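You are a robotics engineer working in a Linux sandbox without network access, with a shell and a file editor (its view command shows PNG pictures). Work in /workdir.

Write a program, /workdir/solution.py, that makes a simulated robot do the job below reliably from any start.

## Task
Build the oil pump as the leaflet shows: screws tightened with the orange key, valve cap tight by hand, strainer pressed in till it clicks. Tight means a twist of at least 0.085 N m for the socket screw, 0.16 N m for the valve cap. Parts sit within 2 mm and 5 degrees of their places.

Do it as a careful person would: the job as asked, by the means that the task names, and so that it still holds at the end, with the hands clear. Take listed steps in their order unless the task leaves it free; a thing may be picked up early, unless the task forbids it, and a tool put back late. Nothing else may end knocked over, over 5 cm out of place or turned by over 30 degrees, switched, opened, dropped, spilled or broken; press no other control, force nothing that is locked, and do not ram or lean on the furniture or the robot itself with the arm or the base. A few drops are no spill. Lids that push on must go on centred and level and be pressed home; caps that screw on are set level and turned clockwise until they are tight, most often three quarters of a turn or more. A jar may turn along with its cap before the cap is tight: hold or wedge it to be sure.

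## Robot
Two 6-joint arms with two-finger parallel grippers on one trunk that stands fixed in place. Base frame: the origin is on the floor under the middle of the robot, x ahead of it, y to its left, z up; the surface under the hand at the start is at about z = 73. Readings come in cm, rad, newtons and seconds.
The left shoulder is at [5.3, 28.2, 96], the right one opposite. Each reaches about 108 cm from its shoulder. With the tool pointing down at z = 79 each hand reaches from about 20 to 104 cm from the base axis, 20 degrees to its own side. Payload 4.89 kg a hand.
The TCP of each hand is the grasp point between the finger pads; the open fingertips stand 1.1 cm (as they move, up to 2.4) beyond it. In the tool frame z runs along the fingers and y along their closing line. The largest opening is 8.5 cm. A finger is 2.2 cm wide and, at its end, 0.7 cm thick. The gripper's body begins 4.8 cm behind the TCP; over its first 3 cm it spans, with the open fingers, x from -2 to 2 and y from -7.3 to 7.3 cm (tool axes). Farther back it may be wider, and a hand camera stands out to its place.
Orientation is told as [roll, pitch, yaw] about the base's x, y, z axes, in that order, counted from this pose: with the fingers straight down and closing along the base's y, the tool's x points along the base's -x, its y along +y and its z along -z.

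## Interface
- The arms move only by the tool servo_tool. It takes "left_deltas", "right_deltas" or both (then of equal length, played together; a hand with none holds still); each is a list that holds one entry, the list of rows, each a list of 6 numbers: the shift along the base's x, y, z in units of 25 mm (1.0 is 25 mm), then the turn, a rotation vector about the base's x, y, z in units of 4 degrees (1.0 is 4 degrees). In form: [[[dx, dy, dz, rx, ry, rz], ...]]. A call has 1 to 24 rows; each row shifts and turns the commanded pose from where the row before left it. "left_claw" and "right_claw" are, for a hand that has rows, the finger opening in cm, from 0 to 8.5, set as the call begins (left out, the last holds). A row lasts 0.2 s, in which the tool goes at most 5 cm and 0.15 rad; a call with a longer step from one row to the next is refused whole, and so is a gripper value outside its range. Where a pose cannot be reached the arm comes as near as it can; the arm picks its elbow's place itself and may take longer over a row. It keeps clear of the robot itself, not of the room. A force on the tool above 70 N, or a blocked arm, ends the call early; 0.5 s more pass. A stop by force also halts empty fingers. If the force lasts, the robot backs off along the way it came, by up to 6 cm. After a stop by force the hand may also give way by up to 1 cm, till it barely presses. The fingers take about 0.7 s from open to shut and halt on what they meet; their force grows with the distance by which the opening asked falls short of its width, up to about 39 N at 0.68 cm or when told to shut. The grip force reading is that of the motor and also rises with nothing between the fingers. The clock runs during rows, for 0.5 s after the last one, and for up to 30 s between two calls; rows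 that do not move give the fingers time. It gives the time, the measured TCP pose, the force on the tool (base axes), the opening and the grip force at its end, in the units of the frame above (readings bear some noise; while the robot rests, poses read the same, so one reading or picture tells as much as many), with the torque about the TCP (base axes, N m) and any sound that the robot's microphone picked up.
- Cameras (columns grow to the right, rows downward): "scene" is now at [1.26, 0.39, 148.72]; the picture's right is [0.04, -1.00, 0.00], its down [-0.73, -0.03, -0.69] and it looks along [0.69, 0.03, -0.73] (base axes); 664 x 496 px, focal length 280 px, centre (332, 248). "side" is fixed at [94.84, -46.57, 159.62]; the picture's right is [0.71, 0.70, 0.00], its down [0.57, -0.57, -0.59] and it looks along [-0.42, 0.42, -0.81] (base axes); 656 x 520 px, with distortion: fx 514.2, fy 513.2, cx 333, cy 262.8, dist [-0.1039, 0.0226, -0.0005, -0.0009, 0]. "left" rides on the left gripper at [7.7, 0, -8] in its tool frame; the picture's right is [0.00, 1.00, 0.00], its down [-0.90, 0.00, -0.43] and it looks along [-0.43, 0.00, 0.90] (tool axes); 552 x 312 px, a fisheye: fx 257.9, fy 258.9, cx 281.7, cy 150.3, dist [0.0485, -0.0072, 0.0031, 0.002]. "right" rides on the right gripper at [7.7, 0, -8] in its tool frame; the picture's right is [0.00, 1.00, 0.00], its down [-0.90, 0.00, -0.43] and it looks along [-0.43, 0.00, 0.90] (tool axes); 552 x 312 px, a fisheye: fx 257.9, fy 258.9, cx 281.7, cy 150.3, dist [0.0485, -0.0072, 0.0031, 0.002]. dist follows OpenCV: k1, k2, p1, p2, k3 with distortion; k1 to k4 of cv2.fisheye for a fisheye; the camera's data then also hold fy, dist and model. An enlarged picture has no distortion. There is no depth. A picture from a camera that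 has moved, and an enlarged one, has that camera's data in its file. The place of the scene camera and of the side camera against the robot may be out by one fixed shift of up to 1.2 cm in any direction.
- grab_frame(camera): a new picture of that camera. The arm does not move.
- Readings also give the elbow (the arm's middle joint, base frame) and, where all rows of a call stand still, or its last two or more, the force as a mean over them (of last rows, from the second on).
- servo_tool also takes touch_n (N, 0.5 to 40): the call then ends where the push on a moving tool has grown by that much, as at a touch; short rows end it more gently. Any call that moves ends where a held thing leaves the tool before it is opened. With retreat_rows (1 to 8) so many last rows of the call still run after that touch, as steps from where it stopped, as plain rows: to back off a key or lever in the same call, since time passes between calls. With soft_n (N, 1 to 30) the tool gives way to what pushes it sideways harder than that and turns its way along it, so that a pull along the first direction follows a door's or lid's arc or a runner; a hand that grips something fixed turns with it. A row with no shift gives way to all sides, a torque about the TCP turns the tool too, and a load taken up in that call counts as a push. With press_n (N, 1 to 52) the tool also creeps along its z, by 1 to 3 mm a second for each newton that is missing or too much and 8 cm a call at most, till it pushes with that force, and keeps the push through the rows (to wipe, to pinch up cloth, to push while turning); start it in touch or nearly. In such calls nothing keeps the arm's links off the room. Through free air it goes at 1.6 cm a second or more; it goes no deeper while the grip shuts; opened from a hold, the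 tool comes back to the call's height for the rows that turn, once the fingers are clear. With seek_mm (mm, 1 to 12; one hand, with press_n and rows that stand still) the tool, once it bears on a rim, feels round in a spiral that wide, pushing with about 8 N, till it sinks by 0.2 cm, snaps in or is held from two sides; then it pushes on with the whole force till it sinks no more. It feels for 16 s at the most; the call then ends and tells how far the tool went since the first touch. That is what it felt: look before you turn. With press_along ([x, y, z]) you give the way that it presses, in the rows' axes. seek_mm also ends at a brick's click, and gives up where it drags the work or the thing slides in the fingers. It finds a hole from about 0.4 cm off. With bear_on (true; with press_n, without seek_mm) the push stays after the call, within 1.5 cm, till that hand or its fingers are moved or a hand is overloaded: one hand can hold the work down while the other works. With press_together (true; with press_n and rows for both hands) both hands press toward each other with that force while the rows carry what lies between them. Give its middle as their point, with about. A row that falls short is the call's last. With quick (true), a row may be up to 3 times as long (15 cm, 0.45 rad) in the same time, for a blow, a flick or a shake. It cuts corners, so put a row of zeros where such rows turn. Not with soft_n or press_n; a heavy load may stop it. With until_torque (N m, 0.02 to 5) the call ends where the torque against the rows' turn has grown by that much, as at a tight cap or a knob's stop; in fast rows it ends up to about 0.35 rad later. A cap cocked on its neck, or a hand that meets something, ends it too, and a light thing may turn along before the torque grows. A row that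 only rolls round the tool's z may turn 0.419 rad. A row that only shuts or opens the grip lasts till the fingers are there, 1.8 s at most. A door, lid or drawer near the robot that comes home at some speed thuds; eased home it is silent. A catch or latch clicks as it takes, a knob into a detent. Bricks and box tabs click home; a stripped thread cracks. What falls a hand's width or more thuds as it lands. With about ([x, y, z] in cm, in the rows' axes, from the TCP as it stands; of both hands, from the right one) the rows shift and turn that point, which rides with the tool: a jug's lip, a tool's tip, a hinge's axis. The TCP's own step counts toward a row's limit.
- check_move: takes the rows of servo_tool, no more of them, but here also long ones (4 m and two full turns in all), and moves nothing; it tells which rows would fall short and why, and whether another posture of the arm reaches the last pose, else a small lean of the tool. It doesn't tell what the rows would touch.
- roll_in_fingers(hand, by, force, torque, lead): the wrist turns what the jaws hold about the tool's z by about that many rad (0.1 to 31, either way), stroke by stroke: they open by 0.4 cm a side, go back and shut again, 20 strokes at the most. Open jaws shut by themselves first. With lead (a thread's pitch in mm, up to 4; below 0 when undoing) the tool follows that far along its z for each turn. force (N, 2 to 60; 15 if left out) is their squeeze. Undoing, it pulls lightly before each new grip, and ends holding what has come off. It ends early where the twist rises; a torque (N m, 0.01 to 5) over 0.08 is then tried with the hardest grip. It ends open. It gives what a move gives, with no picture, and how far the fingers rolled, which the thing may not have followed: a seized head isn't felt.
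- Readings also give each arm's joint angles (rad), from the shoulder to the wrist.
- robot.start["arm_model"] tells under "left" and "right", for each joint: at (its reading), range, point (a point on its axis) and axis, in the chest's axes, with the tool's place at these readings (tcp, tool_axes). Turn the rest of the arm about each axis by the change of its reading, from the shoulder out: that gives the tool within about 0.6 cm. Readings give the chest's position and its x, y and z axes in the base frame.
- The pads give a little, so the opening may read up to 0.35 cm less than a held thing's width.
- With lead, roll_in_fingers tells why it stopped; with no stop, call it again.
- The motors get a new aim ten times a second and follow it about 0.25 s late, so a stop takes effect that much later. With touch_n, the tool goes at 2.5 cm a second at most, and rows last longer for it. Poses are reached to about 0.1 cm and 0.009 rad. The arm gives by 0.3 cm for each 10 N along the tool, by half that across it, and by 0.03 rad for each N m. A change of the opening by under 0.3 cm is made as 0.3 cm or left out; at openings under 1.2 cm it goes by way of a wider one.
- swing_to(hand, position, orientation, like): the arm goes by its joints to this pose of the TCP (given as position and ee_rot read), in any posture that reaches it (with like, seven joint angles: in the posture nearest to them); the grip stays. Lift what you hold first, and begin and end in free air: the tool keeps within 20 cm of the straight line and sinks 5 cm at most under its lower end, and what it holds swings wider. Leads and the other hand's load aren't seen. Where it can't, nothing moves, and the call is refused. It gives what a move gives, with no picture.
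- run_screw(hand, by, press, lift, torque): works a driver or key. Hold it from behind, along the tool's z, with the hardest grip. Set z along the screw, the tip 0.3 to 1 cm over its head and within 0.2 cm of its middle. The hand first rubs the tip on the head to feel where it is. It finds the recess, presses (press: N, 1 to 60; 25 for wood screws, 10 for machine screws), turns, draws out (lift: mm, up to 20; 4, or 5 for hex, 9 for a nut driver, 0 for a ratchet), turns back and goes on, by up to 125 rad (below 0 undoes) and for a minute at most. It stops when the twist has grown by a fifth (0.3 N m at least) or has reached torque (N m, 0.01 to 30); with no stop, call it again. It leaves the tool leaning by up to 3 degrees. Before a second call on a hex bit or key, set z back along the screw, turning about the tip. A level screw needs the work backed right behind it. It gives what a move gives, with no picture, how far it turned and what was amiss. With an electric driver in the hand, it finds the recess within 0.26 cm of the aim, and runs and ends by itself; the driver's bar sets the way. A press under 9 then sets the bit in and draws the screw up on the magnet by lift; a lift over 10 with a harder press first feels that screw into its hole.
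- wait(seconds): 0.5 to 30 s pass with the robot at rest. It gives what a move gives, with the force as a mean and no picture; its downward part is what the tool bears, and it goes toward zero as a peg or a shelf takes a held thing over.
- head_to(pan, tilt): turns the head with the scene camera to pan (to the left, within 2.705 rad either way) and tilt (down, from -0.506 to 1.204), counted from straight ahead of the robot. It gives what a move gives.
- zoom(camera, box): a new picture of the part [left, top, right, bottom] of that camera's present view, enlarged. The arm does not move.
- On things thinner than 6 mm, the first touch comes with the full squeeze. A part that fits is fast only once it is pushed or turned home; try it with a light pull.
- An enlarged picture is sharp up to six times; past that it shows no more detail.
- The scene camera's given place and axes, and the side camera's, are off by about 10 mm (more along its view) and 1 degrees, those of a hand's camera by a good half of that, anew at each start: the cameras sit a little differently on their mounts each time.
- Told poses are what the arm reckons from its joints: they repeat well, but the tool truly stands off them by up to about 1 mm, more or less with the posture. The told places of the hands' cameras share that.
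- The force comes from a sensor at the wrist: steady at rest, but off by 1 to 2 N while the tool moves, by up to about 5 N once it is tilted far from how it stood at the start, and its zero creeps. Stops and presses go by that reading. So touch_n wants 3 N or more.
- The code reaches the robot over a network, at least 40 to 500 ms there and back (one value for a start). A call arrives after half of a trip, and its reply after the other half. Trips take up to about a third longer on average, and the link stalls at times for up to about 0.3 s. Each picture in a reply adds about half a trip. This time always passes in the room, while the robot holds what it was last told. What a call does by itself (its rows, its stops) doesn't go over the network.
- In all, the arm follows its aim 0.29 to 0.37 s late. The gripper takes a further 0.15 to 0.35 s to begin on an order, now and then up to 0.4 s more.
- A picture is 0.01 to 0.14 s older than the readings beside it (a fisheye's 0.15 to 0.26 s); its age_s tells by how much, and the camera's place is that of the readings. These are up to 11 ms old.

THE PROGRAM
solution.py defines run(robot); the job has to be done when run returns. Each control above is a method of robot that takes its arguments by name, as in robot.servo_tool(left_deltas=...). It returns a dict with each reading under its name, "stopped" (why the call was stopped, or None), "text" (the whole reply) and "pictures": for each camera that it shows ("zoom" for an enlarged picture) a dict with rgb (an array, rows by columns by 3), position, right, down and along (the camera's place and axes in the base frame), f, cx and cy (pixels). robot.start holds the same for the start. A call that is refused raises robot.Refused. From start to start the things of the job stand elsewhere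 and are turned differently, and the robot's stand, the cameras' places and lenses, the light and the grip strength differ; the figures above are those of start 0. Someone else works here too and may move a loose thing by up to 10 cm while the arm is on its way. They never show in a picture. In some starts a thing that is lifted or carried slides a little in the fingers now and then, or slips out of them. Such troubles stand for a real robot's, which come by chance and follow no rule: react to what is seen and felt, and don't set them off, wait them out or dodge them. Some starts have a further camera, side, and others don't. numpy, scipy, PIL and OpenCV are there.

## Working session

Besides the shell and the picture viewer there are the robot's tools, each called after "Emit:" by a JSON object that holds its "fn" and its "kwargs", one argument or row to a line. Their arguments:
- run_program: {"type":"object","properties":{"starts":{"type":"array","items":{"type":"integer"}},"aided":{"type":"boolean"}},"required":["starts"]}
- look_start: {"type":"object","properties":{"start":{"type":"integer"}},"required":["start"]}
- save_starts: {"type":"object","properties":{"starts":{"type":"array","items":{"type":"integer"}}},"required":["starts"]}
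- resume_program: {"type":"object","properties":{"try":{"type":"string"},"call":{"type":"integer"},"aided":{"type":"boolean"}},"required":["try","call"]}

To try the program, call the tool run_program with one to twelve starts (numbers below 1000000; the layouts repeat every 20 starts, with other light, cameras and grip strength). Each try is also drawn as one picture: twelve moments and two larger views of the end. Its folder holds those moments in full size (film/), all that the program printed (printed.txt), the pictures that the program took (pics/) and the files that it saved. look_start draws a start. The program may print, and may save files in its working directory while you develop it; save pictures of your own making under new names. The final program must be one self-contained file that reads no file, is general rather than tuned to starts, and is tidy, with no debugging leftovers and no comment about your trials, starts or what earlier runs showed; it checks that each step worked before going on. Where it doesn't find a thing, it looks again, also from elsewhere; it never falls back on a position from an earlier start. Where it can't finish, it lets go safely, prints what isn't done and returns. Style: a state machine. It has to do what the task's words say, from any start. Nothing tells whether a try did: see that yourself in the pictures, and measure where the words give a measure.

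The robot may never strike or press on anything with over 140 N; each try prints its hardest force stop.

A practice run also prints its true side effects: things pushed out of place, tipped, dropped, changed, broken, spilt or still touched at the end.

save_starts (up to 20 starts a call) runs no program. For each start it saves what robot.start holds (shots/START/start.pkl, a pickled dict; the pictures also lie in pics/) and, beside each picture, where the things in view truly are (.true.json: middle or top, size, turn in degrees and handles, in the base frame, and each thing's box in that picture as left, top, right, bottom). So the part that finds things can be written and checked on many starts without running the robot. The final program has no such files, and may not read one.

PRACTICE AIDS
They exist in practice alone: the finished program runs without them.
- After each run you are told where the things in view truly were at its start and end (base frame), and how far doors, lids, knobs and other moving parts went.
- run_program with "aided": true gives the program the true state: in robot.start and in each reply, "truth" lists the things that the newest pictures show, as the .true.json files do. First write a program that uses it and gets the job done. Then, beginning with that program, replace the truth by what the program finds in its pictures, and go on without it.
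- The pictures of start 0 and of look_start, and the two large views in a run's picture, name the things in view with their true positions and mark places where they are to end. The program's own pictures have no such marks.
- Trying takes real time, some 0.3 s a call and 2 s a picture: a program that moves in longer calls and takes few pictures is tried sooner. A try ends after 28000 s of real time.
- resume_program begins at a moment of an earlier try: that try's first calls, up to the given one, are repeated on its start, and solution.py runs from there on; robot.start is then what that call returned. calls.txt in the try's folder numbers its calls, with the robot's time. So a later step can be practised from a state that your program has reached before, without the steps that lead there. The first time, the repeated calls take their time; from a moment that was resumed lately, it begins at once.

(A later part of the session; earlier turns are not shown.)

```bash
cd /workdir; ls; wc -l src/*; cat mk.sh; cat dev/tail_log.py
```

```text
__pycache__
dev
mk.sh
mont.py
pics
runs
shots
solution.py
src
src_old
src_v13
src_v15
start0
tab.py
v
   331 src/a_geometry.py
    64 src/b_things.py
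   199 src/c_vision.py
   220 src/d_arm.py
   208 src/e_search.py
   386 src/f_bench.py
   155 src/g_grips.py
   206 src/h_finder.py
   171 src/i_hands.py
   266 src/j_fitter.py
   304 src/k_job.py
  2510 total
#!/bin/bash
cd /workdir; cat src/*.py > solution.py; for f in "$@"; do cat dev/$f.py >> solution.py; done; python3 -m py_compile solution.py; rm -rf runs/*/pics


# ---- development only
import resource as _rs, pickle as _pk, time as _time, sys as _sys, traceback as _tb
np.set_printoptions(precision=2,suppress=True,linewidth=170)
_SHOTS=open('shots.pkl','wb'); _T0=_time.time(); _LIMIT=[6000]; _TAG=['']; _LOG=open('log.txt','w'); _N=[0]; _LINK=[None]; _RESUME=[None]; _UNTIL=[None]
def log(*a):
    print('[%d %.0f]'%(_N[0],_LINK[0].readings['clock'] if _LINK[0] else 0),*[('%.2f'%x if isinstance(x,float) else x) for x in a],file=_LOG,flush=True)
def print(*a,**k):
    import builtins
    if 'file' in k: return builtins.print(*a,**k)
    log('PRINT',*a)
    if a[0].startswith(('Not done','The pump is','Giving')): builtins.print(*a)
_pic=Arm.picture
def _picture(self,reply,name):
    p=reply['pictures'][name]
    d={k:v for k,v in p.items() if k!='rgb'}
    d.update(png=cv2.imencode('.jpg',p['rgb'][...,::-1],[cv2.IMWRITE_JPEG_QUALITY,97,cv2.IMWRITE_JPEG_SAMPLING_FACTOR,cv2.IMWRITE_JPEG_SAMPLING_FACTOR_444])[1],tag=_TAG[0],side=self.side,pose=self.pose,opening=self.opening,call=_N[0],white=self.white,
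             truth=reply.get('truth'),mount_error=self.mount_error.copy(),clock=self.link.readings['clock'],load=self.load and self.load.T,
             readings={k:v for k,v in self.link.readings.items() if k.startswith(('left_','right_'))})
    _pk.dump(d,_SHOTS); _SHOTS.flush()
    return _pic(self,reply,name)
Arm.picture=_picture
class _Guard(BaseException): pass
_call=Link.call
_CALLS=open('replies.txt','w')
def _c(self,control,**a):
    _LINK[0]=self
    if _time.time()-_T0>_LIMIT[0] or _rs.getrusage(0).ru_maxrss>420000: raise _Guard('guard')
    r=_call(self,control,**a); _N[0]+=1
    print('---',_N[0],_TAG[0],control,{k:(len(v[0]) if 'deltas' in k else v) for k,v in a.items()},'\n',r['text'],file=_CALLS,flush=True)
    ex=[l for l in r['text'].split('\n') if l.startswith(('heard','turned','fingers rolled','stopped'))or 'amiss' in l]
    if ex or control in('run_screw','roll_in_fingers') or 'press_n' in a:
        s=a.get('hand') or ('left' if 'left_deltas' in a else 'right')
        log('  <',control[:5],s[0],{k:v for k,v in a.items() if k in('touch_n','press_n','seek_mm')} or '',r[s+'_position'],r[s+'_wrist_force'],' / '.join(x.split(';')[0][:90] for x in ex).replace('the force on the tool changed by as much as was asked','touch'))
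    return r
Link.call=_c
_SHAPES={k:v for k,v in list(globals().items()) if isinstance(v,Shape)}
def _pack(b):
    n=[k for k,v in _SHAPES.items() if v is b.shape]
    return (n[0] if n else (b.shape.low,b.shape.high)),b.T
def _unpack(x): return Body(_SHAPES[x[0]] if isinstance(x[0],str) else Shape([Block(*zip(*x[0]))]),x[1])
def _state(j):
    b=j.bench
    return dict(things={k:_pack(v) for k,v in b.things.items()},fitted={k:_pack(v) for k,v in b.fitted.items()},loose={k:v.name for k,v in j.finder.loose.items()},
       arms=[(a.mount_error,a.white,a.load and _pack(a.load),a.load_width,a.told_mount) for a in b.arms],n=_N[0],readings={k:v for k,v in b.link.readings.items() if k not in('pictures','text')},
       todo=[s.title for s in j.todo],arm=j.arm.side,style=j.style.name,post_seen=j.post_seen,tag=_TAG[0])
_SNAPS=open('snaps.pkl','wb')
class _Wrap:
    def __init__(s,r,st): s._r=r; s.start={**r.start,**st}
    def __getattr__(s,n): return getattr(s._r,n)
def _restore(robot,run,call,fake=False):
    f=open(f'/workdir/runs/{run}/snaps.pkl','rb'); start=_pk.load(f); d=None
    with contextlib.suppress(EOFError):
        while d is None or d['n']<call: d=_pk.load(f)
    j=Job(_Wrap(robot,{**(d['readings'] if fake else {}),**start})); b=j.bench; _N[0]=d['n']; _LINK[0]=b.link
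    b.things={k:_unpack(v) for k,v in d['things'].items()}; b.fitted={k:_unpack(v) for k,v in d['fitted'].items()}; j.finder.loose={k:KINDS[v] for k,v in d['loose'].items()}; j.finder.serial=itertools.count(100)
    for a,x in zip(b.arms,d['arms']): a.mount_error,a.white,a.load,a.load_width,a.told_mount=x; a.load=a.load and _unpack(a.load)
    S={s.title:s for s in STEPS}; j.todo=collections.deque(S[t] for t in d['todo']); j.step=j.todo[0] if j.todo else None; j.arm=getattr(b,d['arm']); j.style=Style[d['style']]; j.post_seen=d['post_seen']
    return j,start,d['tag']
def _wrap_state(name):
    f=getattr(Job,name)
    def g(s):
        _TAG[0]=f'{s.step.title if s.step else ""} {name.upper()}'
        if name!='begin_step': log('##',_TAG[0],s.arm.side[0] if s.arm.load else '','cpu %.0f'%_time.process_time())
        elif s.todo and s.todo[0].title==_UNTIL[0]: raise _Guard('until')
        _pk.dump(_state(s),_SNAPS); _SNAPS.flush()
        try: return f(s)
        except Setback: raise
        except Exception: log('BUG',_tb.format_exc()[-900:]); raise
    setattr(Job,name,g)
for _s in State:
    if _s is not State.DONE: _wrap_state(_s.name.lower())
def _b(x): return 'None' if x is None else '%s ax%s'%(x.middle,x.axis)
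def _d(a,b,R=np.eye(3)): return '%s %.0fdeg'%((a.T-b.T)[:3,3]@R,np.degrees(angle(a.axis,b.axis)))
def _after(cls,name,show):
    f=getattr(cls,name)
    def g(s,*a,**k):
        pre=show[0](s,*a) if isinstance(show,tuple) else None
        r=f(s,*a,**k)
        try: log('  '+name,*(show[1](s,r,pre,*a) if isinstance(show,tuple) else show(s,r,*a)))
        except Exception as e: log('  '+name,'log error',repr(e))
        return r
    setattr(cls,name,g)
_after(Bench,'calibrate',lambda s,r,arm:(arm.side,r[:3,3],np.degrees(rotvec(r[:3,:3])),s.things['pump'].T[:3,3],np.degrees(heading(s.things['pump'].T))))
_after(Finder,'take_stock',lambda s,r,v,names:['%s%s'%(n,s.bench.things[n].middle.round(1)) for n,k in s.loose.items() if k.name in names])
_after(Finder,'spot',lambda s,r,k,*a:(k.name,['%.2f'%e for e,_ in r[:6]]))
_after(Finder,'examine',lambda s,r,n:(n,r and r.evidence,_b(s.bench.things[n]),r and len(r.clutter)))
_after(Job,'choose_grip',lambda s,r:(r[0].side,r[1].style.name,'w',r[1].width,'open',r[1].opening,'lean %.0f'%np.degrees(angle(r[1].T[:3,2],-Z)),'worth',float(r[1].worth)))
_after(Hands,'close_on',lambda s,r,arm,g:(arm.side,arm.load_width,'T',arm.load.T[:3,3],arm.load.axis))
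_after(Hands,'sight_load',lambda s,r,h,*a:['%.2f %s'%(e,b and _d(b,h.load)) for e,b in r])
_after(Hands,'measure',lambda s,r,h:(h.load.T[:3,3],h.load.axis))
_after(Hands,'lay_down',lambda s,r,arm:(_b(r),))
_after(Fitter,'look_at_base',(lambda s,arm,st,*a:s.bench.things[st.base],lambda s,r,pre,arm,st,*a:(r,(s.bench.things[st.base].T-pre.T)[:2,3])))
_after(Fitter,'look_at_load',(lambda s,arm,st:arm.load,lambda s,r,pre,arm,st:(float(r),_d(arm.load,pre))))
_after(Fitter,'sinks',lambda s,r,arm,st:(bool(r),s.offset(st,arm.held)-(0,0,st.rest)))
_after(Bench,'wriggle',lambda s,r,arm:(arm.side,))
_after(Fitter,'inspect',lambda s,r,st,v:(len(v),r[0],r[1] and s.offset(st,r[1])-(0,0,st.home)))
def run(robot):
    try:
        if _RESUME[0]:
            job,start,tag=_restore(robot,*_RESUME[0][:2]); _pk.dump(start,_SNAPS)
            first=_RESUME[0][2] if len(_RESUME[0])>2 else tag.split()[-1]
            job.calibrate=lambda:(delattr(job,'calibrate'),State[first])[1]
        else:
            _pk.dump({k:robot.start[k] for k in('arm_model','pictures')},_SNAPS); job=Job(robot)
        job.run()
    except _Guard as e: log('GUARD',e); print('Not done: guard at',_TAG[0])
    log('peak MB',_rs.getrusage(0).ru_maxrss//1024,'cpu',_time.process_time(),'wall',_time.time()-_T0)
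```

```bash
cd /workdir; cat src/h_finder.py src/i_hands.py
```

```text
# ------------------------------------------------------------- finding parts

Sighting = collections.namedtuple('Sighting', 'name evidence views clutter')


def squared(body):
    """The body, turned by the least angle onto one of its ends, or the key onto one of its flat sides."""
    axis = max([body.axis, body.T[:3, 1]] if body.shape is KEY else [body.axis], key=lambda axis: abs(axis[2]))
    up = np.copysign(1, axis[2]) * Z
    return body.at(turned(body.T, unit(np.cross(axis, up)) * angle(axis, up), body.middle))


class Finder:
    """Keeps track of the loose parts, and searches for those that are not where they were."""

    def __init__(self, bench):
        self.bench, self.loose, self.serial = bench, {}, itertools.count(1)
        self.lost_at, self.decoys = {}, []

    def note(self, kind, body):
        name = f'{kind.name} {next(self.serial)}'
        self.loose[name], self.bench.things[name] = kind, body
        return name

    def forget(self, name):
        del self.loose[name], self.bench.things[name]

    def known(self, kind):
        return [name for name, other in self.loose.items() if other is kind]

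    def blockers(self, point, without=()):
        """What may hide a part at this point."""
        return self.bench.around(point, 15, [*without, 'table', 'gear board', 'cover board'])

    def vacant(self, body):
        """Whether nothing else is known to be where the body is."""
        return self.bench.clearance(body.middle[None] + 0.4 * Z, ['table'])[0] > 0.12 and self.possible(body)

    def possible(self, body, name=None):
        """Whether the body is not just another part of its kind, nor in the pump's foot, which has no openings."""
        things, points = self.bench.things, apply(body.T, body.shape.surface(0.2))
        others = [things[other] for other in (*self.loose, *self.bench.fitted) if other != name]
        return (things['pump'].distance(points[points[:, 2] < TABLE_TOP + 1.7]).min(initial=0) > -0.45
                and not any(other.shape is body.shape and np.linalg.norm((other.middle - body.middle) * (1, 1, 0.4)) < 0.65
                            for other in others))

    def levels(self, body):
        """The heights of the flat surfaces that a body may rest on where it is."""
        points, levels = apply(body.T, body.shape.surface(0.2)), [TABLE_TOP]
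        points = points[points[:, 2] < body.bottom + 0.3]
        for base in (self.bench.things[name] for name in ('gear board', 'cover board', 'pump')):
            slab = base.shape.solids[0]
            inside = (slab.high[:2] - np.abs(apply(inv(base.T), points)[:, :2])).min(1).max()
            if inside > -0.5:
                levels = levels * bool(inside < 0.8) + [TABLE_TOP + slab.high[2]]
        return np.unique(levels)

    def settled(self, body):
        """The body, set square and on the surface under it where it is so within the error of the pictures."""
        if turn_between(squared(body).T, body.T) * body.shape.reach < 0.11:
            body = squared(body)
        gaps = body.bottom - self.levels(body)
        gap = min(gaps, key=lambda gap: abs(gap + 0.1))
        return body.at(moved(body.T, -gap * Z)) if -0.35 < gap < 0.15 or gaps.max() < 0 else body

    def resting(self, body, views, blockers):
        """The best fit of a body that rests square on one of the surfaces, as (evidence, body)."""
        body, aside = squared(body), (0, -0.2, 0.2) if body.shape is KEY else [0]
        guesses = [body.at(moved(body.T, (x, y, level - 0.08 - body.bottom)))
                   for level, x, y in itertools.product(self.levels(body), aside, aside) if abs(level - body.bottom) < 1.3]
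        return best_fit(guesses, views, 0.13 * min(body.shape.reach, 4), blockers, give=(1, 1, 0.01, 1e-4, 1e-4, 0.5))

    def spot(self, kind, views, on_pump=False):
        """What looks like this kind of part in enlarged pictures, as (evidence, body), the best first."""
        things = self.bench.things
        area = things['table'].shape.solids[0]
        known = [things[name] for name in [*self.loose, *self.bench.fitted, 'post', 'leaflet'] if name in things]
        known += [raised(things[name]) for name in ('pump', 'gear board', 'cover board')]
        if on_pump:
            x, y, _ = things['pump'].middle
            area = Block((x - 9, x + 9), (y - 9, y + 9), (TABLE_TOP, TABLE_TOP + FACE))
            known = [body for body in known if body.shape.round]
        stuff, radius, span = kind.blob
        found = []
        for centre in blobs(views, stuff, radius, area, known, 5 if radius > 1 else 7 + 2 * kind.count):
            if on_pump and things['pump'].distance(centre * (1, 1, 0) + (TABLE_TOP + FACE) * Z) > radius + 0.3:
                continue
            evidence, body = recognise(kind.shape, views, centre, span + 0.4 * on_pump, area.high[2])
            if body and evidence > 0.65 * kind.sure and self.vacant(body):
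                found.append((evidence, body))
            if sum(evidence > kind.sure + 0.25 for evidence, _ in found) >= kind.count:
                break
        return sorted(found, key=lambda pair: -pair[0])

    def take_stock(self, views, names):
        """Notes the parts of these kinds: the large ones first, and the clearest of those first."""
        for large in (True, False):
            kinds = [KINDS[name] for name in names if (KINDS[name].blob[1] > 1) == large]
            found = [(evidence - kind.sure, kind, body) for kind in kinds for evidence, body in self.spot(kind, views)]
            for margin, kind, body in sorted(found, key=lambda trio: -trio[0]):
                if margin > -0.12 and len(self.known(kind)) < kind.count and self.vacant(body):
                    self.note(kind, self.settled(body))

    def clutter(self, body, views):
        """Points on the table round a body where something unknown lies, such as a lead."""
        line = np.arange(-4, 4, 0.15)
        points = grid(body.middle[0] + line, body.middle[1] + line, [TABLE_TOP + 0.25]).reshape(-1, 3)
        points = points[self.bench.clearance(points, ['table'], 1.0) > 0.3]
        if not len(points):
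            return points
        blockers = self.bench.around(body.middle, 10, ['table'])
        shown = np.array([view.shows(points, blockers) for view in views])
        mat = np.array([view.sample(view.likeness('mat'), view.project(points)[None])[0] for view in views])
        return points[shown.any(0) & ((shown * mat).max(0) < 0.3)]

    def examine(self, name):
        """Looks closely at a noted part and notes its exact pose; returns what was seen, or None."""
        bench, kind, guess = self.bench, self.loose[name], self.bench.things[name]
        arms = bench.arms_for(guess.middle)
        views = next(filter(None, (bench.close_looks(arm, guess, guess.shape.reach + 2.5) for arm in arms)), None)
        if views is None:
            return None
        blockers, ground = self.blockers(guess.middle, [name]), max(TABLE_TOP, guess.bottom - 0.9)
        evidence, body = recognise(kind.shape, views, guess.middle, 0.4 * kind.shape.reach + 0.4, ground, blockers, [guess])
        if body is None or not self.possible(body, name):
            return None
        body = min(kind.twins(body), key=lambda twin: angle(twin.axis, Z) + 0.1 * turn_between(twin.T, guess.T))
        if turn_between(squared(body).T, body.T) < 0.5:
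            steady, square = self.resting(body, views, blockers)
            if steady > max(evidence - 0.12, 0):
                evidence, body = max(evidence, steady), square
        if kind.name in LOOKALIKES:
            other = KINDS[LOOKALIKES[kind.name]]
            better, instead = recognise(other.shape, views, body.middle, 1.6, ground, blockers)
            if better > max(evidence + 0.04, other.sure) and not self.known(other):
                self.note(other, self.settled(instead))
                return None
        bench.things[name] = body = self.settled(body)
        return Sighting(name, evidence, views, self.clutter(body, views))

    def search(self, kind, centre):
        """Names of what a fresh survey round the centre shows of this kind; those that are clear are noted at once."""
        bench = self.bench
        _, views = bench.survey(bench.arms_for(centre)[0], centre)
        found = self.spot(kind, views) if views else []
        if views and np.linalg.norm((centre - bench.things['pump'].middle)[:2]) < 18:
            found = sorted(found + self.spot(kind, views, on_pump=True), key=lambda pair: -pair[0])
        del views
        found = [(evidence, body) for evidence, body in found
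                 if not any(other is kind and np.linalg.norm(place - body.middle) < 0.8 for other, place in self.decoys)]
        yield from [self.note(kind, self.settled(body)) for evidence, body in found[:2]
                    if evidence > kind.sure + 0.12 and self.vacant(body)]
        for evidence, body in found[:2]:
            if evidence <= kind.sure + 0.12 and self.vacant(body):
                yield self.note(kind, self.settled(body))

    def candidates(self, kind, offset):
        """Names of what may be a part of this kind: where one was lost, the noted ones, then all over the table."""
        bench, noted = self.bench, self.known(kind)
        last = self.lost_at.get(kind, bench.middle)
        if kind in self.lost_at:
            yield from self.search(kind, last + offset)
        for name in noted:
            last = bench.things[name].middle
            yield name
            yield from self.search(kind, last + offset)
        sectors = [bench.middle + (x, y, 0) for x, y in ((0, 26), (0, -26), (-3, 0), (-18, 0), (-16, 40), (-16, -42))]
        for centre in sorted(sectors, key=lambda sector: np.linalg.norm(sector - last)):
            yield from self.search(kind, centre + offset)

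    def find(self, kind):
        """A sighting of a part of this kind; a doubtful one will do only if two searches show nothing better."""
        doubtful, noted = [], self.known(kind)
        for offset in ((2, 0, 0), (9, -8, 0)):
            for name in self.candidates(kind, offset):
                before = self.bench.things[name]
                sighting = self.examine(name)
                if sighting and sighting.evidence > kind.sure:
                    if name not in noted:
                        self.lost_at.pop(kind, None)
                    return sighting
                if sighting and sighting.evidence > 0.8 * kind.sure:
                    doubtful.append((sighting.evidence, self.bench.things[name]))
                else:
                    self.decoys.append((kind, before.middle))
                self.forget(name)
        self.decoys.clear()
        sighting = doubtful and self.examine(self.note(kind, max(doubtful, key=lambda pair: pair[0])[1]))
        if not sighting:
            raise NotFound(f'no {kind.name} is to be seen')
        return sighting

    def lose(self, kind, place):
        """Notes that a part has got away near a place, perhaps to where nothing was seen before."""
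        self.lost_at[kind], self.decoys = place, []

    def prefer(self, kind):
        """Puts the part that was noted last first among those of its kind."""
        for name in self.known(kind)[:-1]:
            self.postpone(name)

    def postpone(self, name):
        """Puts a part last among those of its kind."""
        self.loose[name] = self.loose.pop(name)


# ------------------------------------------------------------ handling parts

def sight_load(holder, views, aside):
    """The load however it has slid, as (evidence, body), by the other hand's pictures and the holder's own camera.

    aside is how far the pictures may be off along the line on which the fingers close.
    """
    fingers, groups = [holder.fingers.at(pose())], (views, [holder.load_view(holder)])
    offsets = (0, -0.5, 0.5)
    slid = [holder.slid_load(*slide) for slide in itertools.product(offsets, (*offsets, 1.0), (0, -1, 1))]
    slid += [holder.slid_load(tilts=tilts) for tilts in (-4, -3, -2, 2, 3, 4)] + [holder.slid_load(z=1.6)]
    swung = [holder.slid_load(tilts=tilts) for tilts in range(-28, 29)]

    def look(starts, group, slack):
        return best_fit(starts, group, slack, fingers, give=(0.8 * slack, aside, 0.8 * slack, 0.01, 0.4 * slack, 0.01))

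    candidates = [holder.load]
    for guesses, slack in ((slid, 0.33), (swung, max(0.33, 0.13 * holder.load.shape.reach))):
        candidates += filter(None, (look(guesses, group, slack)[1] for group in groups))
        rounds = [[look([candidate], group, 0.18) for group in groups] for candidate in candidates]
        best = max(rounds, key=lambda pair: (len(views) + 0.5) * pair[0][0] + pair[1][0])[0]
        if best[0] > 0.5:
            break
    return best


class Hands:
    """Takes, passes and puts down parts."""

    def __init__(self, bench):
        self.bench = bench

    def meeting_place(self, forward, height):
        """A point over the free strip in front of the boards."""
        x, y, _ = self.bench.middle
        return np.array([max(x - 26 + forward, 40), y / 2, height])

    def close_on(self, arm, grip):
        """Shuts the fingers; the part becomes the arm's load if it is as wide as it should be."""
        least = max(grip.width - (1.0 if grip.style is Style.ROUGH else 0.3), 0.2)
        for asked in (grip.width - 1.3, 0) if grip.width > 2.5 else [0]:
            width = arm.grip(asked)
            if not least < width < grip.width + 0.22:
                arm.grip(max(grip.opening, width + 0.6))
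                raise Setback(f'the fingers shut to {width:.2f} cm instead of {grip.width:.2f} cm')
        x, _, z = apply(inv(arm.pose), grip.T[:3, 3])
        arm.load, arm.load_width = grip.body.at(shift(x, 0, z) @ inv(grip.G)), width

    def take(self, arm, grip, views, blockers, wary):
        """Grips a part, after a last look at it."""
        bench, body = self.bench, grip.body
        bench.rest(bench.other(arm))
        bench.travel(arm, grip.T @ shift(z=-STANDOFF), grip.opening)
        view = arm.close_view(body.middle, 1.5 * body.shape.reach)
        turn = 0.04 / body.shape.reach
        body, _ = fit(body, [view, view, *views], 0.18, blockers, give=(0.2, 0.2, 0.01, turn, turn, turn))
        if wary and fit(body, [view], 0.08, blockers)[1] < 0.2:
            raise Setback('the part is no longer where it was')
        grip = grip._replace(body=body)
        if (bench.creep(arm, grip.T @ shift(z=-0.4), 5) > 0.2
                or bench.creep(arm, grip.T @ shift(z=grip.deeper), 3, 0.08) > grip.deeper + 0.35):
            raise Setback('the fingers met something on their way to the part')
        self.close_on(arm, grip)

    def lift(self, arm):
        way = unit(Z - arm.pose[:3, 2])
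        if self.bench.creep(arm, moved(arm.pose, (2 + 0.6 * arm.load.shape.reach) * way), 12) > 1:
            raise Setback('the part does not come free')

    def let_go(self, arm, back=4.0):
        """Opens the fingers and draws them off; returns the part as it was left."""
        part, arm.load = arm.held, None
        wanted = max(arm.opening, 0.4)
        play = max((0.6, 1.0, 1.4), key=lambda play: min(self.bench.room(arm, arm.pose, wanted + play), 0.2) + 0.01 * play)
        arm.grip(max(wanted + play, 1.3))
        self.bench.creep(arm, arm.pose @ shift(z=-back), 10)
        return part

    def lay_down(self, arm):
        """Puts the load on a free place of the table; returns it as it lies."""
        bench, part = self.bench, arm.held
        ring = arc(0, 0, TABLE_TOP + 0.5, 2 + part.shape.reach, 1.0)[0]
        places = [self.meeting_place(x, TABLE_TOP) + y * Y for x in (5, 1) for y in range(-20, 21, 5)]
        places.sort(key=lambda place: np.linalg.norm(place - self.meeting_place(3, TABLE_TOP)) - 4 * min(
            bench.clearance(np.vstack([ring, ring * (0, 0, 1)]) + place * (1, 1, 0), ['table'], 5.0).min(), 5))
        bench.rest(bench.other(arm))
        starts = [arm.pose] * (angle(arm.pose[:3, 2], -Z) < 0.7) + [arm.posed(arm.pose[:3, 3])]
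        for start, place, turn in itertools.product(starts, places[:8], (0, 0.7, -0.7, 1.5, -1.5)):
            middle = apply(start, arm.load.middle)
            T = moved(turned(start, turn * Z, middle), place - middle)
            T = moved(T, (TABLE_TOP - bench.lowest(arm, T)) * Z)
            if bench.room(arm, moved(T, 1.5 * Z)) > 1.2:
                bench.travel(arm, moved(T, (1.5 + part.shape.reach) * Z))
                if bench.creep(arm, moved(T, Z), 4) < 0.3:
                    bench.creep(arm, moved(T, -0.8 * Z), 4, 0.2)
                return self.let_go(arm)
        raise Setback('there is no free place to lay the part down')

    def receiving_grips(self, taker, giver, kind, part, giver_T):
        """The ways for the other hand to take a held part by its top, as (cost, grip)."""
        width, tips = kind.top
        across = giver_T[:3, 1] @ part.T[:3, :3]
        square = np.arctan2(across[1], across[0]) if kind.shape.round else np.pi / 2
        quarters = range(0, 4, 1 if kind.shape.round else 2)
        shorts = (0, 0.2, 0.9) if kind.shape is KEY else (0, 0.2)
        for quarter, (play, cost), short in itertools.product(quarters, ((1.1, 0), (0.6, 0.3)), shorts):
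            G = pinch(width, (tips + short) * Z, -Z, bearing(square + quarter * np.pi / 2))
            grip = Grip(Style.TOP, part, G, width, width + play)
            if all(self.bench.room(taker, grip.T @ shift(z=-back), grip.opening, alone=True) > 1.5 for back in (0, 10)):
                between = self.bench.room_between(taker, grip.T, giver_T, grip.opening)
                if between > 0.04:
                    yield cost + 3 * short + 0.5 * (quarter % 2) + 0.05 * abs(taker.spin(grip.T)) - 2 * min(between, 0.25), grip

    def meeting_pose(self, giver, kind):
        """The tool pose at which the giver best holds its load out to the other hand."""
        taker, load, plans = self.bench.other(giver), giver.load, []
        for (forward, rise), azimuth, lean, twist in itertools.product(
                ((2, 7), (0, 12), (-4, 17), (12, 17)), (1.57, 1.25, 1.0), (0.8, 0.6, 1.0, 1.2), (0, 0.3, -0.3)):
            along = bearing(-giver.sign * azimuth, np.pi - lean)
            for camera in (-1, 1):
                axes = frame(along, camera * Z) @ rot(twist * Z)
                T = pose(axes, self.meeting_place(forward, TABLE_TOP + rise) - axes @ load.middle)
                if (axes @ load.axis)[2] > 0.2 and all(
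                        self.bench.room(giver, T @ shift(z=-back), alone=True) > 1.5 for back in (0, 7)):
                    effort = 0.03 * rise + abs(twist) + 0.3 * abs(azimuth - 1.57) + abs(lean - 0.8)
                    plans += [(effort + cost, T) for cost, _ in self.receiving_grips(taker, giver, kind, load.at(T @ load.T), T)]
            if len(plans) > 20:
                break
        if not plans:
            raise NoWay('the hands cannot meet')
        return min(plans, key=lambda plan: plan[0])[1]

    def hand_over(self, giver, kind):
        """Passes a part, held by its flank, to the other hand, which takes it by its top."""
        bench, taker = self.bench, self.bench.other(giver)

        def best_grip(part):
            options = list(self.receiving_grips(taker, giver, kind, part, giver.pose))
            if not options:
                raise Setback('the part leaves the other hand no room')
            return min(options, key=lambda pair: pair[0])[1]

        bench.rest(taker)
        bench.travel(giver, self.meeting_pose(giver, kind))
        grip, views = best_grip(giver.held), []
        bench.set_opening(taker, max(grip.opening, 4))
        middle, up = giver.held.middle, unit(giver.held.axis - 0.6 * giver.pose[:3, 2])
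        posts = [bench.vantage(taker, middle, [up * np.cos(off) + side * np.sin(off) for off in (0.9, 0.7, 0.5)], grip.T)
                 for side in (-giver.pose[:3, 1], giver.pose[:3, 1])]
        for T in (*posts, grip.T @ shift(-1, 0, -9)):
            with contextlib.suppress(NoWay):
                if T is not None:
                    bench.travel(taker, T, low=bool(views))
                    views.append(taker.load_view(giver))
        evidence, load = sight_load(giver, views, 0.15) if len(views) > 1 else (0, None)
        if evidence < 0.3:
            raise Setback('the part cannot be made out in the hand')
        giver.load = load
        grip = best_grip(giver.held)
        bench.travel(taker, grip.T @ shift(z=-STANDOFF), grip.opening, low=True)
        last = taker.load_view(giver)
        load, _ = fit(load, [*views, last, last], 0.1, [giver.fingers.at(pose())], give=(0.1, 0.2, 0.2, 0.01, 0.03, 0.01))
        part = load.at(giver.pose @ load.T)
        grip = grip._replace(body=part)
        if bench.creep(taker, grip.T, 4, 0.3) > 0.25:
            raise Setback('the hands met before the part was between the fingers')
        self.close_on(taker, grip)
        self.let_go(giver, 5.0)
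        bench.rest(giver)
```

```bash
cd /workdir; cat src/j_fitter.py
```

```text
# ------------------------------------------------------------- fitting parts

SCREW_TORQUE = 0.16
CAP_TORQUE = 0.24
CAP_PITCH_MM = 1.5
GEAR_PITCH = 2 * np.pi / 10


class Way(enum.Enum):
    SLIDE = 'slides home'
    MESH = 'slides home once its teeth mesh'
    DRIVE = 'tightens a screw'
    SCREW_ON = 'is screwed on by hand'
    CLICK = 'is pressed till it clicks'


class Step(collections.namedtuple('Step', 'title kind way base at mouth rest home push')):
    """One step of the leaflet.

    at is the place on the base. The heights over the table are those of the part's lower end: where it
    first meets the base, where it rests when lowered, and where it ends. push is the force that seats it.
    """

    @property
    def turns_freely(self):
        return self.kind.shape.round or self.way is Way.DRIVE


STOW_KEY = Step('key back in its post', KINDS['key'], Way.SLIDE, 'post', (0, 0), 4.9, BOARD_TOP, BOARD_TOP, 0)
STEPS = (
    Step('long gear', KINDS['long gear'], Way.MESH, 'pump', GEAR_SEATS[0], FACE, 2.0, 2.0, 6),
    Step('short gear', KINDS['short gear'], Way.MESH, 'pump', GEAR_SEATS[1], FACE, 2.0, 2.0, 6),
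    *(Step(f'pin {n}', KINDS['pin'], Way.SLIDE, 'pump', at, FACE, 3.6, 3.6, 12) for n, at in enumerate(PIN_HOLES, 1)),
    Step('cover', KINDS['cover'], Way.SLIDE, 'pump', (0, 0), 8.4, FACE, FACE, 12),
    *(Step(f'screw {n}', KINDS['screw'], Way.SLIDE, 'pump', at, 5.4, 4.55, 4.55, 0) for n, at in enumerate(SCREW_HOLES, 1)),
    *(Step(f'screw {n} tight', KINDS['key'], Way.DRIVE, 'pump', at, 6.5, 5.65, 5.65, 10) for n, at in enumerate(SCREW_HOLES, 1)),
    STOW_KEY,
    Step('plunger', KINDS['plunger'], Way.SLIDE, 'pump', VALVE, 6.0, 2.8, 2.8, 0),
    Step('spring', KINDS['spring'], Way.SLIDE, 'pump', VALVE, 7.2, 4.2, 4.2, 0),
    Step('valve cap', KINDS['cap'], Way.SCREW_ON, 'pump', VALVE, 7.4, 5.8, 5.25, 8),
    Step('strainer', KINDS['strainer'], Way.CLICK, 'pump', INLET, 5.6, 5.45, 4.4, 0))


class Fitter:
    """Brings a held part to its place, fits it there and checks it."""

    def __init__(self, bench):
        self.bench, self.link = bench, bench.link
        self.turned, self.hops = collections.Counter(), itertools.count(1)

    def place(self, step, height, yaw=0.0):
        """The step's part, upright over its place."""
        return Body(step.kind.shape, self.bench.things[step.base].T @ pose(rot(yaw * Z), (*step.at, height)))

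    def offset(self, step, part):
        """Where a part's lower end is, counted from the table under its place."""
        return apply(inv(self.place(step, 0).T), part.T[:3, 3])

    def entered(self, step, part):
        x, y, z = self.offset(step, part)
        return step.way is not Way.DRIVE and np.hypot(x, y) < 0.3 and z < step.mouth - 0.4 and part.axis[2] > 0.99

    def within_reach(self, arm, step):
        """Whether the arm can bring the step's part to where it ends."""
        step = STOW_KEY if step.way is Way.DRIVE else step
        over = apply(self.place(step, CRUISE - TABLE_TOP).T, (step.kind.top[1] + 4) * Z)
        return arm.links(arm.posed(over)) is not None

    def fitted_parts(self):
        return [self.bench.things[name] for name in self.bench.fitted]

    def sight_base(self, arm, step, blockers):
        """The pump or the post as the arm's camera shows it, or None if it is not near where it was."""
        base = self.bench.things[step.base]
        view = arm.close_view(base.middle, 9 if step.base == 'pump' else 4)
        seen, agree = fit(base, [view], 0.3, blockers + self.fitted_parts(), give=(0.3, 0.3, 0.01, 1e-4, 1e-4, 0.02))
        return seen if agree > 0.3 else None

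    def look_at_base(self, arm, step, blockers):
        """Corrects where the pump or the post stands; tells whether it was seen."""
        seen = self.sight_base(arm, step, blockers)
        if seen:
            self.bench.place(step.base, seen)
        return bool(seen)

    def look_at_load(self, arm, step):
        """Corrects how the load sits by the hand's own camera; returns by how far, or infinity if it has slid more.

        Of the key this camera sees the handle alone, which tells of a slide but not where the tip is.
        """
        view, turn = arm.load_view(arm), 0.05 / arm.load.shape.reach

        def look(slides):
            return best_fit([arm.slid_load(*slide) for slide in slides], [view], 0.25,
                            give=(0.2, 0.05, 0.08, 0.3 * turn, turn, 0.01), about=(step.kind.top[1] + 0.4) * Z)

        evidence, seen = look([(0, 0, 0)])
        better, _ = look([(0, 0.4, 0), (0, 0.8, 0), (0, -0.4, 0), (0.5, 0, 0), (-0.5, 0, 0), (0, 0, 1), (0, 0, -1)])
        if evidence < max(0.3, better - 0.22):
            return np.inf
        change = float(np.linalg.norm((seen.T - arm.load.T)[:3, 3]))
        if seen.shape is KEY:
            return 0.5 * change
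        arm.load = seen
        return change

    def over(self, step):
        """The height at which a part is brought to its place."""
        return max(step.mouth + 1.5, CRUISE - TABLE_TOP + 0.5)

    def measure(self, holder, step):
        """Holds the load over its place, and notes how it sits as the other hand's camera sees it from the side.

        Both cameras look at the base as well, which takes out their errors against each other.
        """
        bench, watcher = self.bench, self.bench.other(holder)
        place = self.place(step, self.over(step) + 0.5).T[:3, 3]
        for azimuth, pitch in itertools.product((1.25, 0.95, 1.55, 0.65, 1.85, 0.3), (0.7, 0.9, 1.1)):
            way = bearing(-watcher.sign * azimuth)
            post = bench.facing(watcher, place, 28, frame(way * np.cos(pitch) - Z * np.sin(pitch), -Z))
            shows = [pose(axes, place - axes @ holder.load.T[:3, 3])
                     for axes in (frame(-Z, sign * np.cross(way, Z)) for sign in (-1, 1))]
            show = min(shows, key=lambda T: abs(holder.spin(T)))
            show = moved(show, (place[2] - bench.lowest(holder, show)) * Z)
            if (bench.room(watcher, post, FULL_OPEN, alone=True) > 1.5 and bench.room(holder, show, alone=True) > 0.5
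                    and bench.room_between(watcher, post, show, FULL_OPEN) > 2.5):
                break
        else:
            raise NoWay('the hands cannot face each other')
        bench.rest(watcher)
        bench.travel(holder, show)
        self.look_at_base(holder, step, [holder.held])
        bench.travel(watcher, post, FULL_OPEN)
        base = bench.things[step.base]
        seen = self.sight_base(watcher, step, [holder.held, holder.fingers]) or base
        view = watcher.load_view(holder, (seen.T - base.T)[:3, 3])
        bench.rest(watcher)
        evidence, load = sight_load(holder, [view], 0.02)
        if evidence < 0.3:
            raise Setback('the part cannot be made out in the hand')
        holder.load = load

    def offer(self, arm, step, tolerance, wary):
        """Holds the load just over its place; tells whether it sat in the fingers as it was taken to."""
        bench = self.bench

        def tool(height, yaw):
            return self.place(step, height, yaw).T @ inv(arm.load.T)

        def worth(yaw):
            T = tool(step.rest, yaw)
            return min(bench.room(arm, T, arm.opening + 1, loaded=False, alone=True), 1) - 0.15 * abs(arm.spin(T))

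        yaw = max(spread(0, 2 * np.pi, 0.18) if step.turns_freely else [0], key=worth)
        if worth(yaw) == -np.inf and step.kind.twin is not None:
            yaw = np.pi
        bench.rest(bench.other(arm))
        bench.travel(arm, tool(self.over(step), yaw))
        for height in (step.mouth + 0.7, step.mouth + 0.5):
            if not self.look_at_base(arm, step, [arm.held]) and wary:
                raise BaseMoved(f'the {step.base} is not where it was')
            if self.look_at_load(arm, step) > tolerance:
                return False
            if bench.creep(arm, tool(height, yaw), 5) > 0.3:
                raise Setback('the part met something over its place')
        return True

    def push(self, arm, force, rows=3):
        self.link.play({arm: []}, rest=rows, press_n=force)

    def seek(self, arm):
        self.link.play({arm: []}, rest=3, press_n=8, seek_mm=3)

    def sinks(self, arm, step):
        """Lowers the load till it touches; tells whether it has come down to where it should rest."""
        above = self.offset(step, arm.held)[2] - step.rest
        self.bench.creep(arm, moved(arm.pose, -max(above + 0.25, 0.1) * Z), 4, 0.1)
        return self.offset(step, arm.held)[2] < step.rest + 0.35

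    def hop(self, arm, start):
        """Lifts a gear off what it has met, and turns and shifts it a little from the start, each time differently."""
        count = next(self.hops)
        turn = ((0.382 * count + 0.5) % 1 - 0.5) * GEAR_PITCH
        self.bench.creep(arm, moved(arm.pose, 0.4 * Z), 10)
        self.bench.creep(arm, moved(start @ pose(rot(turn * Z)), 0.1 * bearing(2.0 * count) + (arm.pose - start)[2, 3] * Z), 10)

    def lower(self, arm, step):
        """Lowers the load into its place, feeling for the way in. A gear whose teeth are in may be left to settle."""
        hop, seek = functools.partial(self.hop, arm, arm.pose), functools.partial(self.seek, arm)
        for remedy in [hop, hop, hop, seek] * 2 + [None] if step.way is Way.MESH else [seek, seek, None]:
            if self.sinks(arm, step) or step.way is Way.MESH and self.offset(step, arm.held)[2] < step.rest + 1.15:
                return
            if not remedy:
                raise Setback('the part does not go in')
            remedy()

    def drive(self, arm, step):
        """Turns a screw for a while and draws the key out; tells whether the screw is tight."""
        reply = self.link.call('run_screw', hand=arm.side, by=45, press=step.push, lift=5, torque=SCREW_TORQUE)
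        self.turned[step] += reply.get('turned', 0)
        stopped, depth = reply['stopped'] or '', self.offset(step, arm.held)[2]
        if self.bench.creep(arm, arm.pose @ shift(z=-1.6), 10, 0.3) > 0.5:
            raise Setback('the key sticks in the screw')
        if ('twist' in stopped or 'torque' in stopped) and (self.turned[step] > 24 or depth < step.home + 0.2):
            return True
        if stopped or reply.get('turned', 0) < 2:
            raise NoTurn(f'the screw did not turn on: {stopped or "too slow"}')
        return False

    def screw_on(self, arm, step):
        """Turns the cap till it is tight; one that binds early is undone again."""
        def roll(by):
            return self.link.call('roll_in_fingers', hand=arm.side, by=by, force=15, torque=CAP_TORQUE,
                                  lead=np.sign(by) * CAP_PITCH_MM)

        for _ in range(4):
            reply = roll(16)
            self.turned[step] += reply.get('fingers rolled', 0)
            if reply['stopped']:
                break
        if 'twist' not in (reply['stopped'] or ''):
            raise Setback('the cap does not get tight')
        if self.turned[step] < 10:
            roll(-self.turned.pop(step) - 4)
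            raise Setback('the cap binds on its thread')

    def press_in(self, arm, step, clicks):
        """Pushes ever harder till one more click is heard than so many; tells whether it was."""
        def on_the_rim():
            return self.link.clicks == clicks and self.offset(step, arm.held)[2] > step.home + 0.7

        self.push(arm, 12, 5)
        if on_the_rim():
            self.seek(arm)
        for force in (19, 25):
            if self.link.clicks == clicks:
                self.push(arm, force, 5)
        if on_the_rim():
            raise Setback('the part does not go in')
        return self.link.clicks > clicks

    def press_on(self, arm, step, clicks):
        """Pushes on the part's top with shut fingers."""
        top = apply(self.place(step, step.rest).T, step.kind.shape.high[2] * Z)
        T = pose(arm.pose[:3, :3], top + fingertip(0) * Z)
        self.bench.creep(arm, moved(T, 1.5 * Z), 5)
        arm.grip(0)
        self.bench.creep(arm, moved(T, -1.5 * Z), 4, 0.2)
        for force in (25, 33, 42):
            if self.link.clicks == clicks:
                self.push(arm, force, 5)
        self.bench.creep(arm, moved(T, 4 * Z), 40)
        arm.grip(FULL_OPEN)
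        return self.link.clicks > clicks

    def inspect(self, step, views):
        """The part as the pictures show it at or over its place; returns (evidence, body)."""
        guesses = [self.place(step, step.home + rise) for rise in (0, -0.4, 0.5, 1.0, 1.6)]
        blockers = [self.bench.things[step.base], *self.fitted_parts()]
        return best_fit(guesses, views, 0.25, blockers, give=(0.05, 0.05, 0.3, 0.02, 0.02, 0.02))

    def at_home(self, step, part):
        x, y, z = self.offset(step, part)
        return np.hypot(x, y) < 0.25 and -0.3 - 0.4 * (part.shape is SCREW) < z - step.home < 0.3
```

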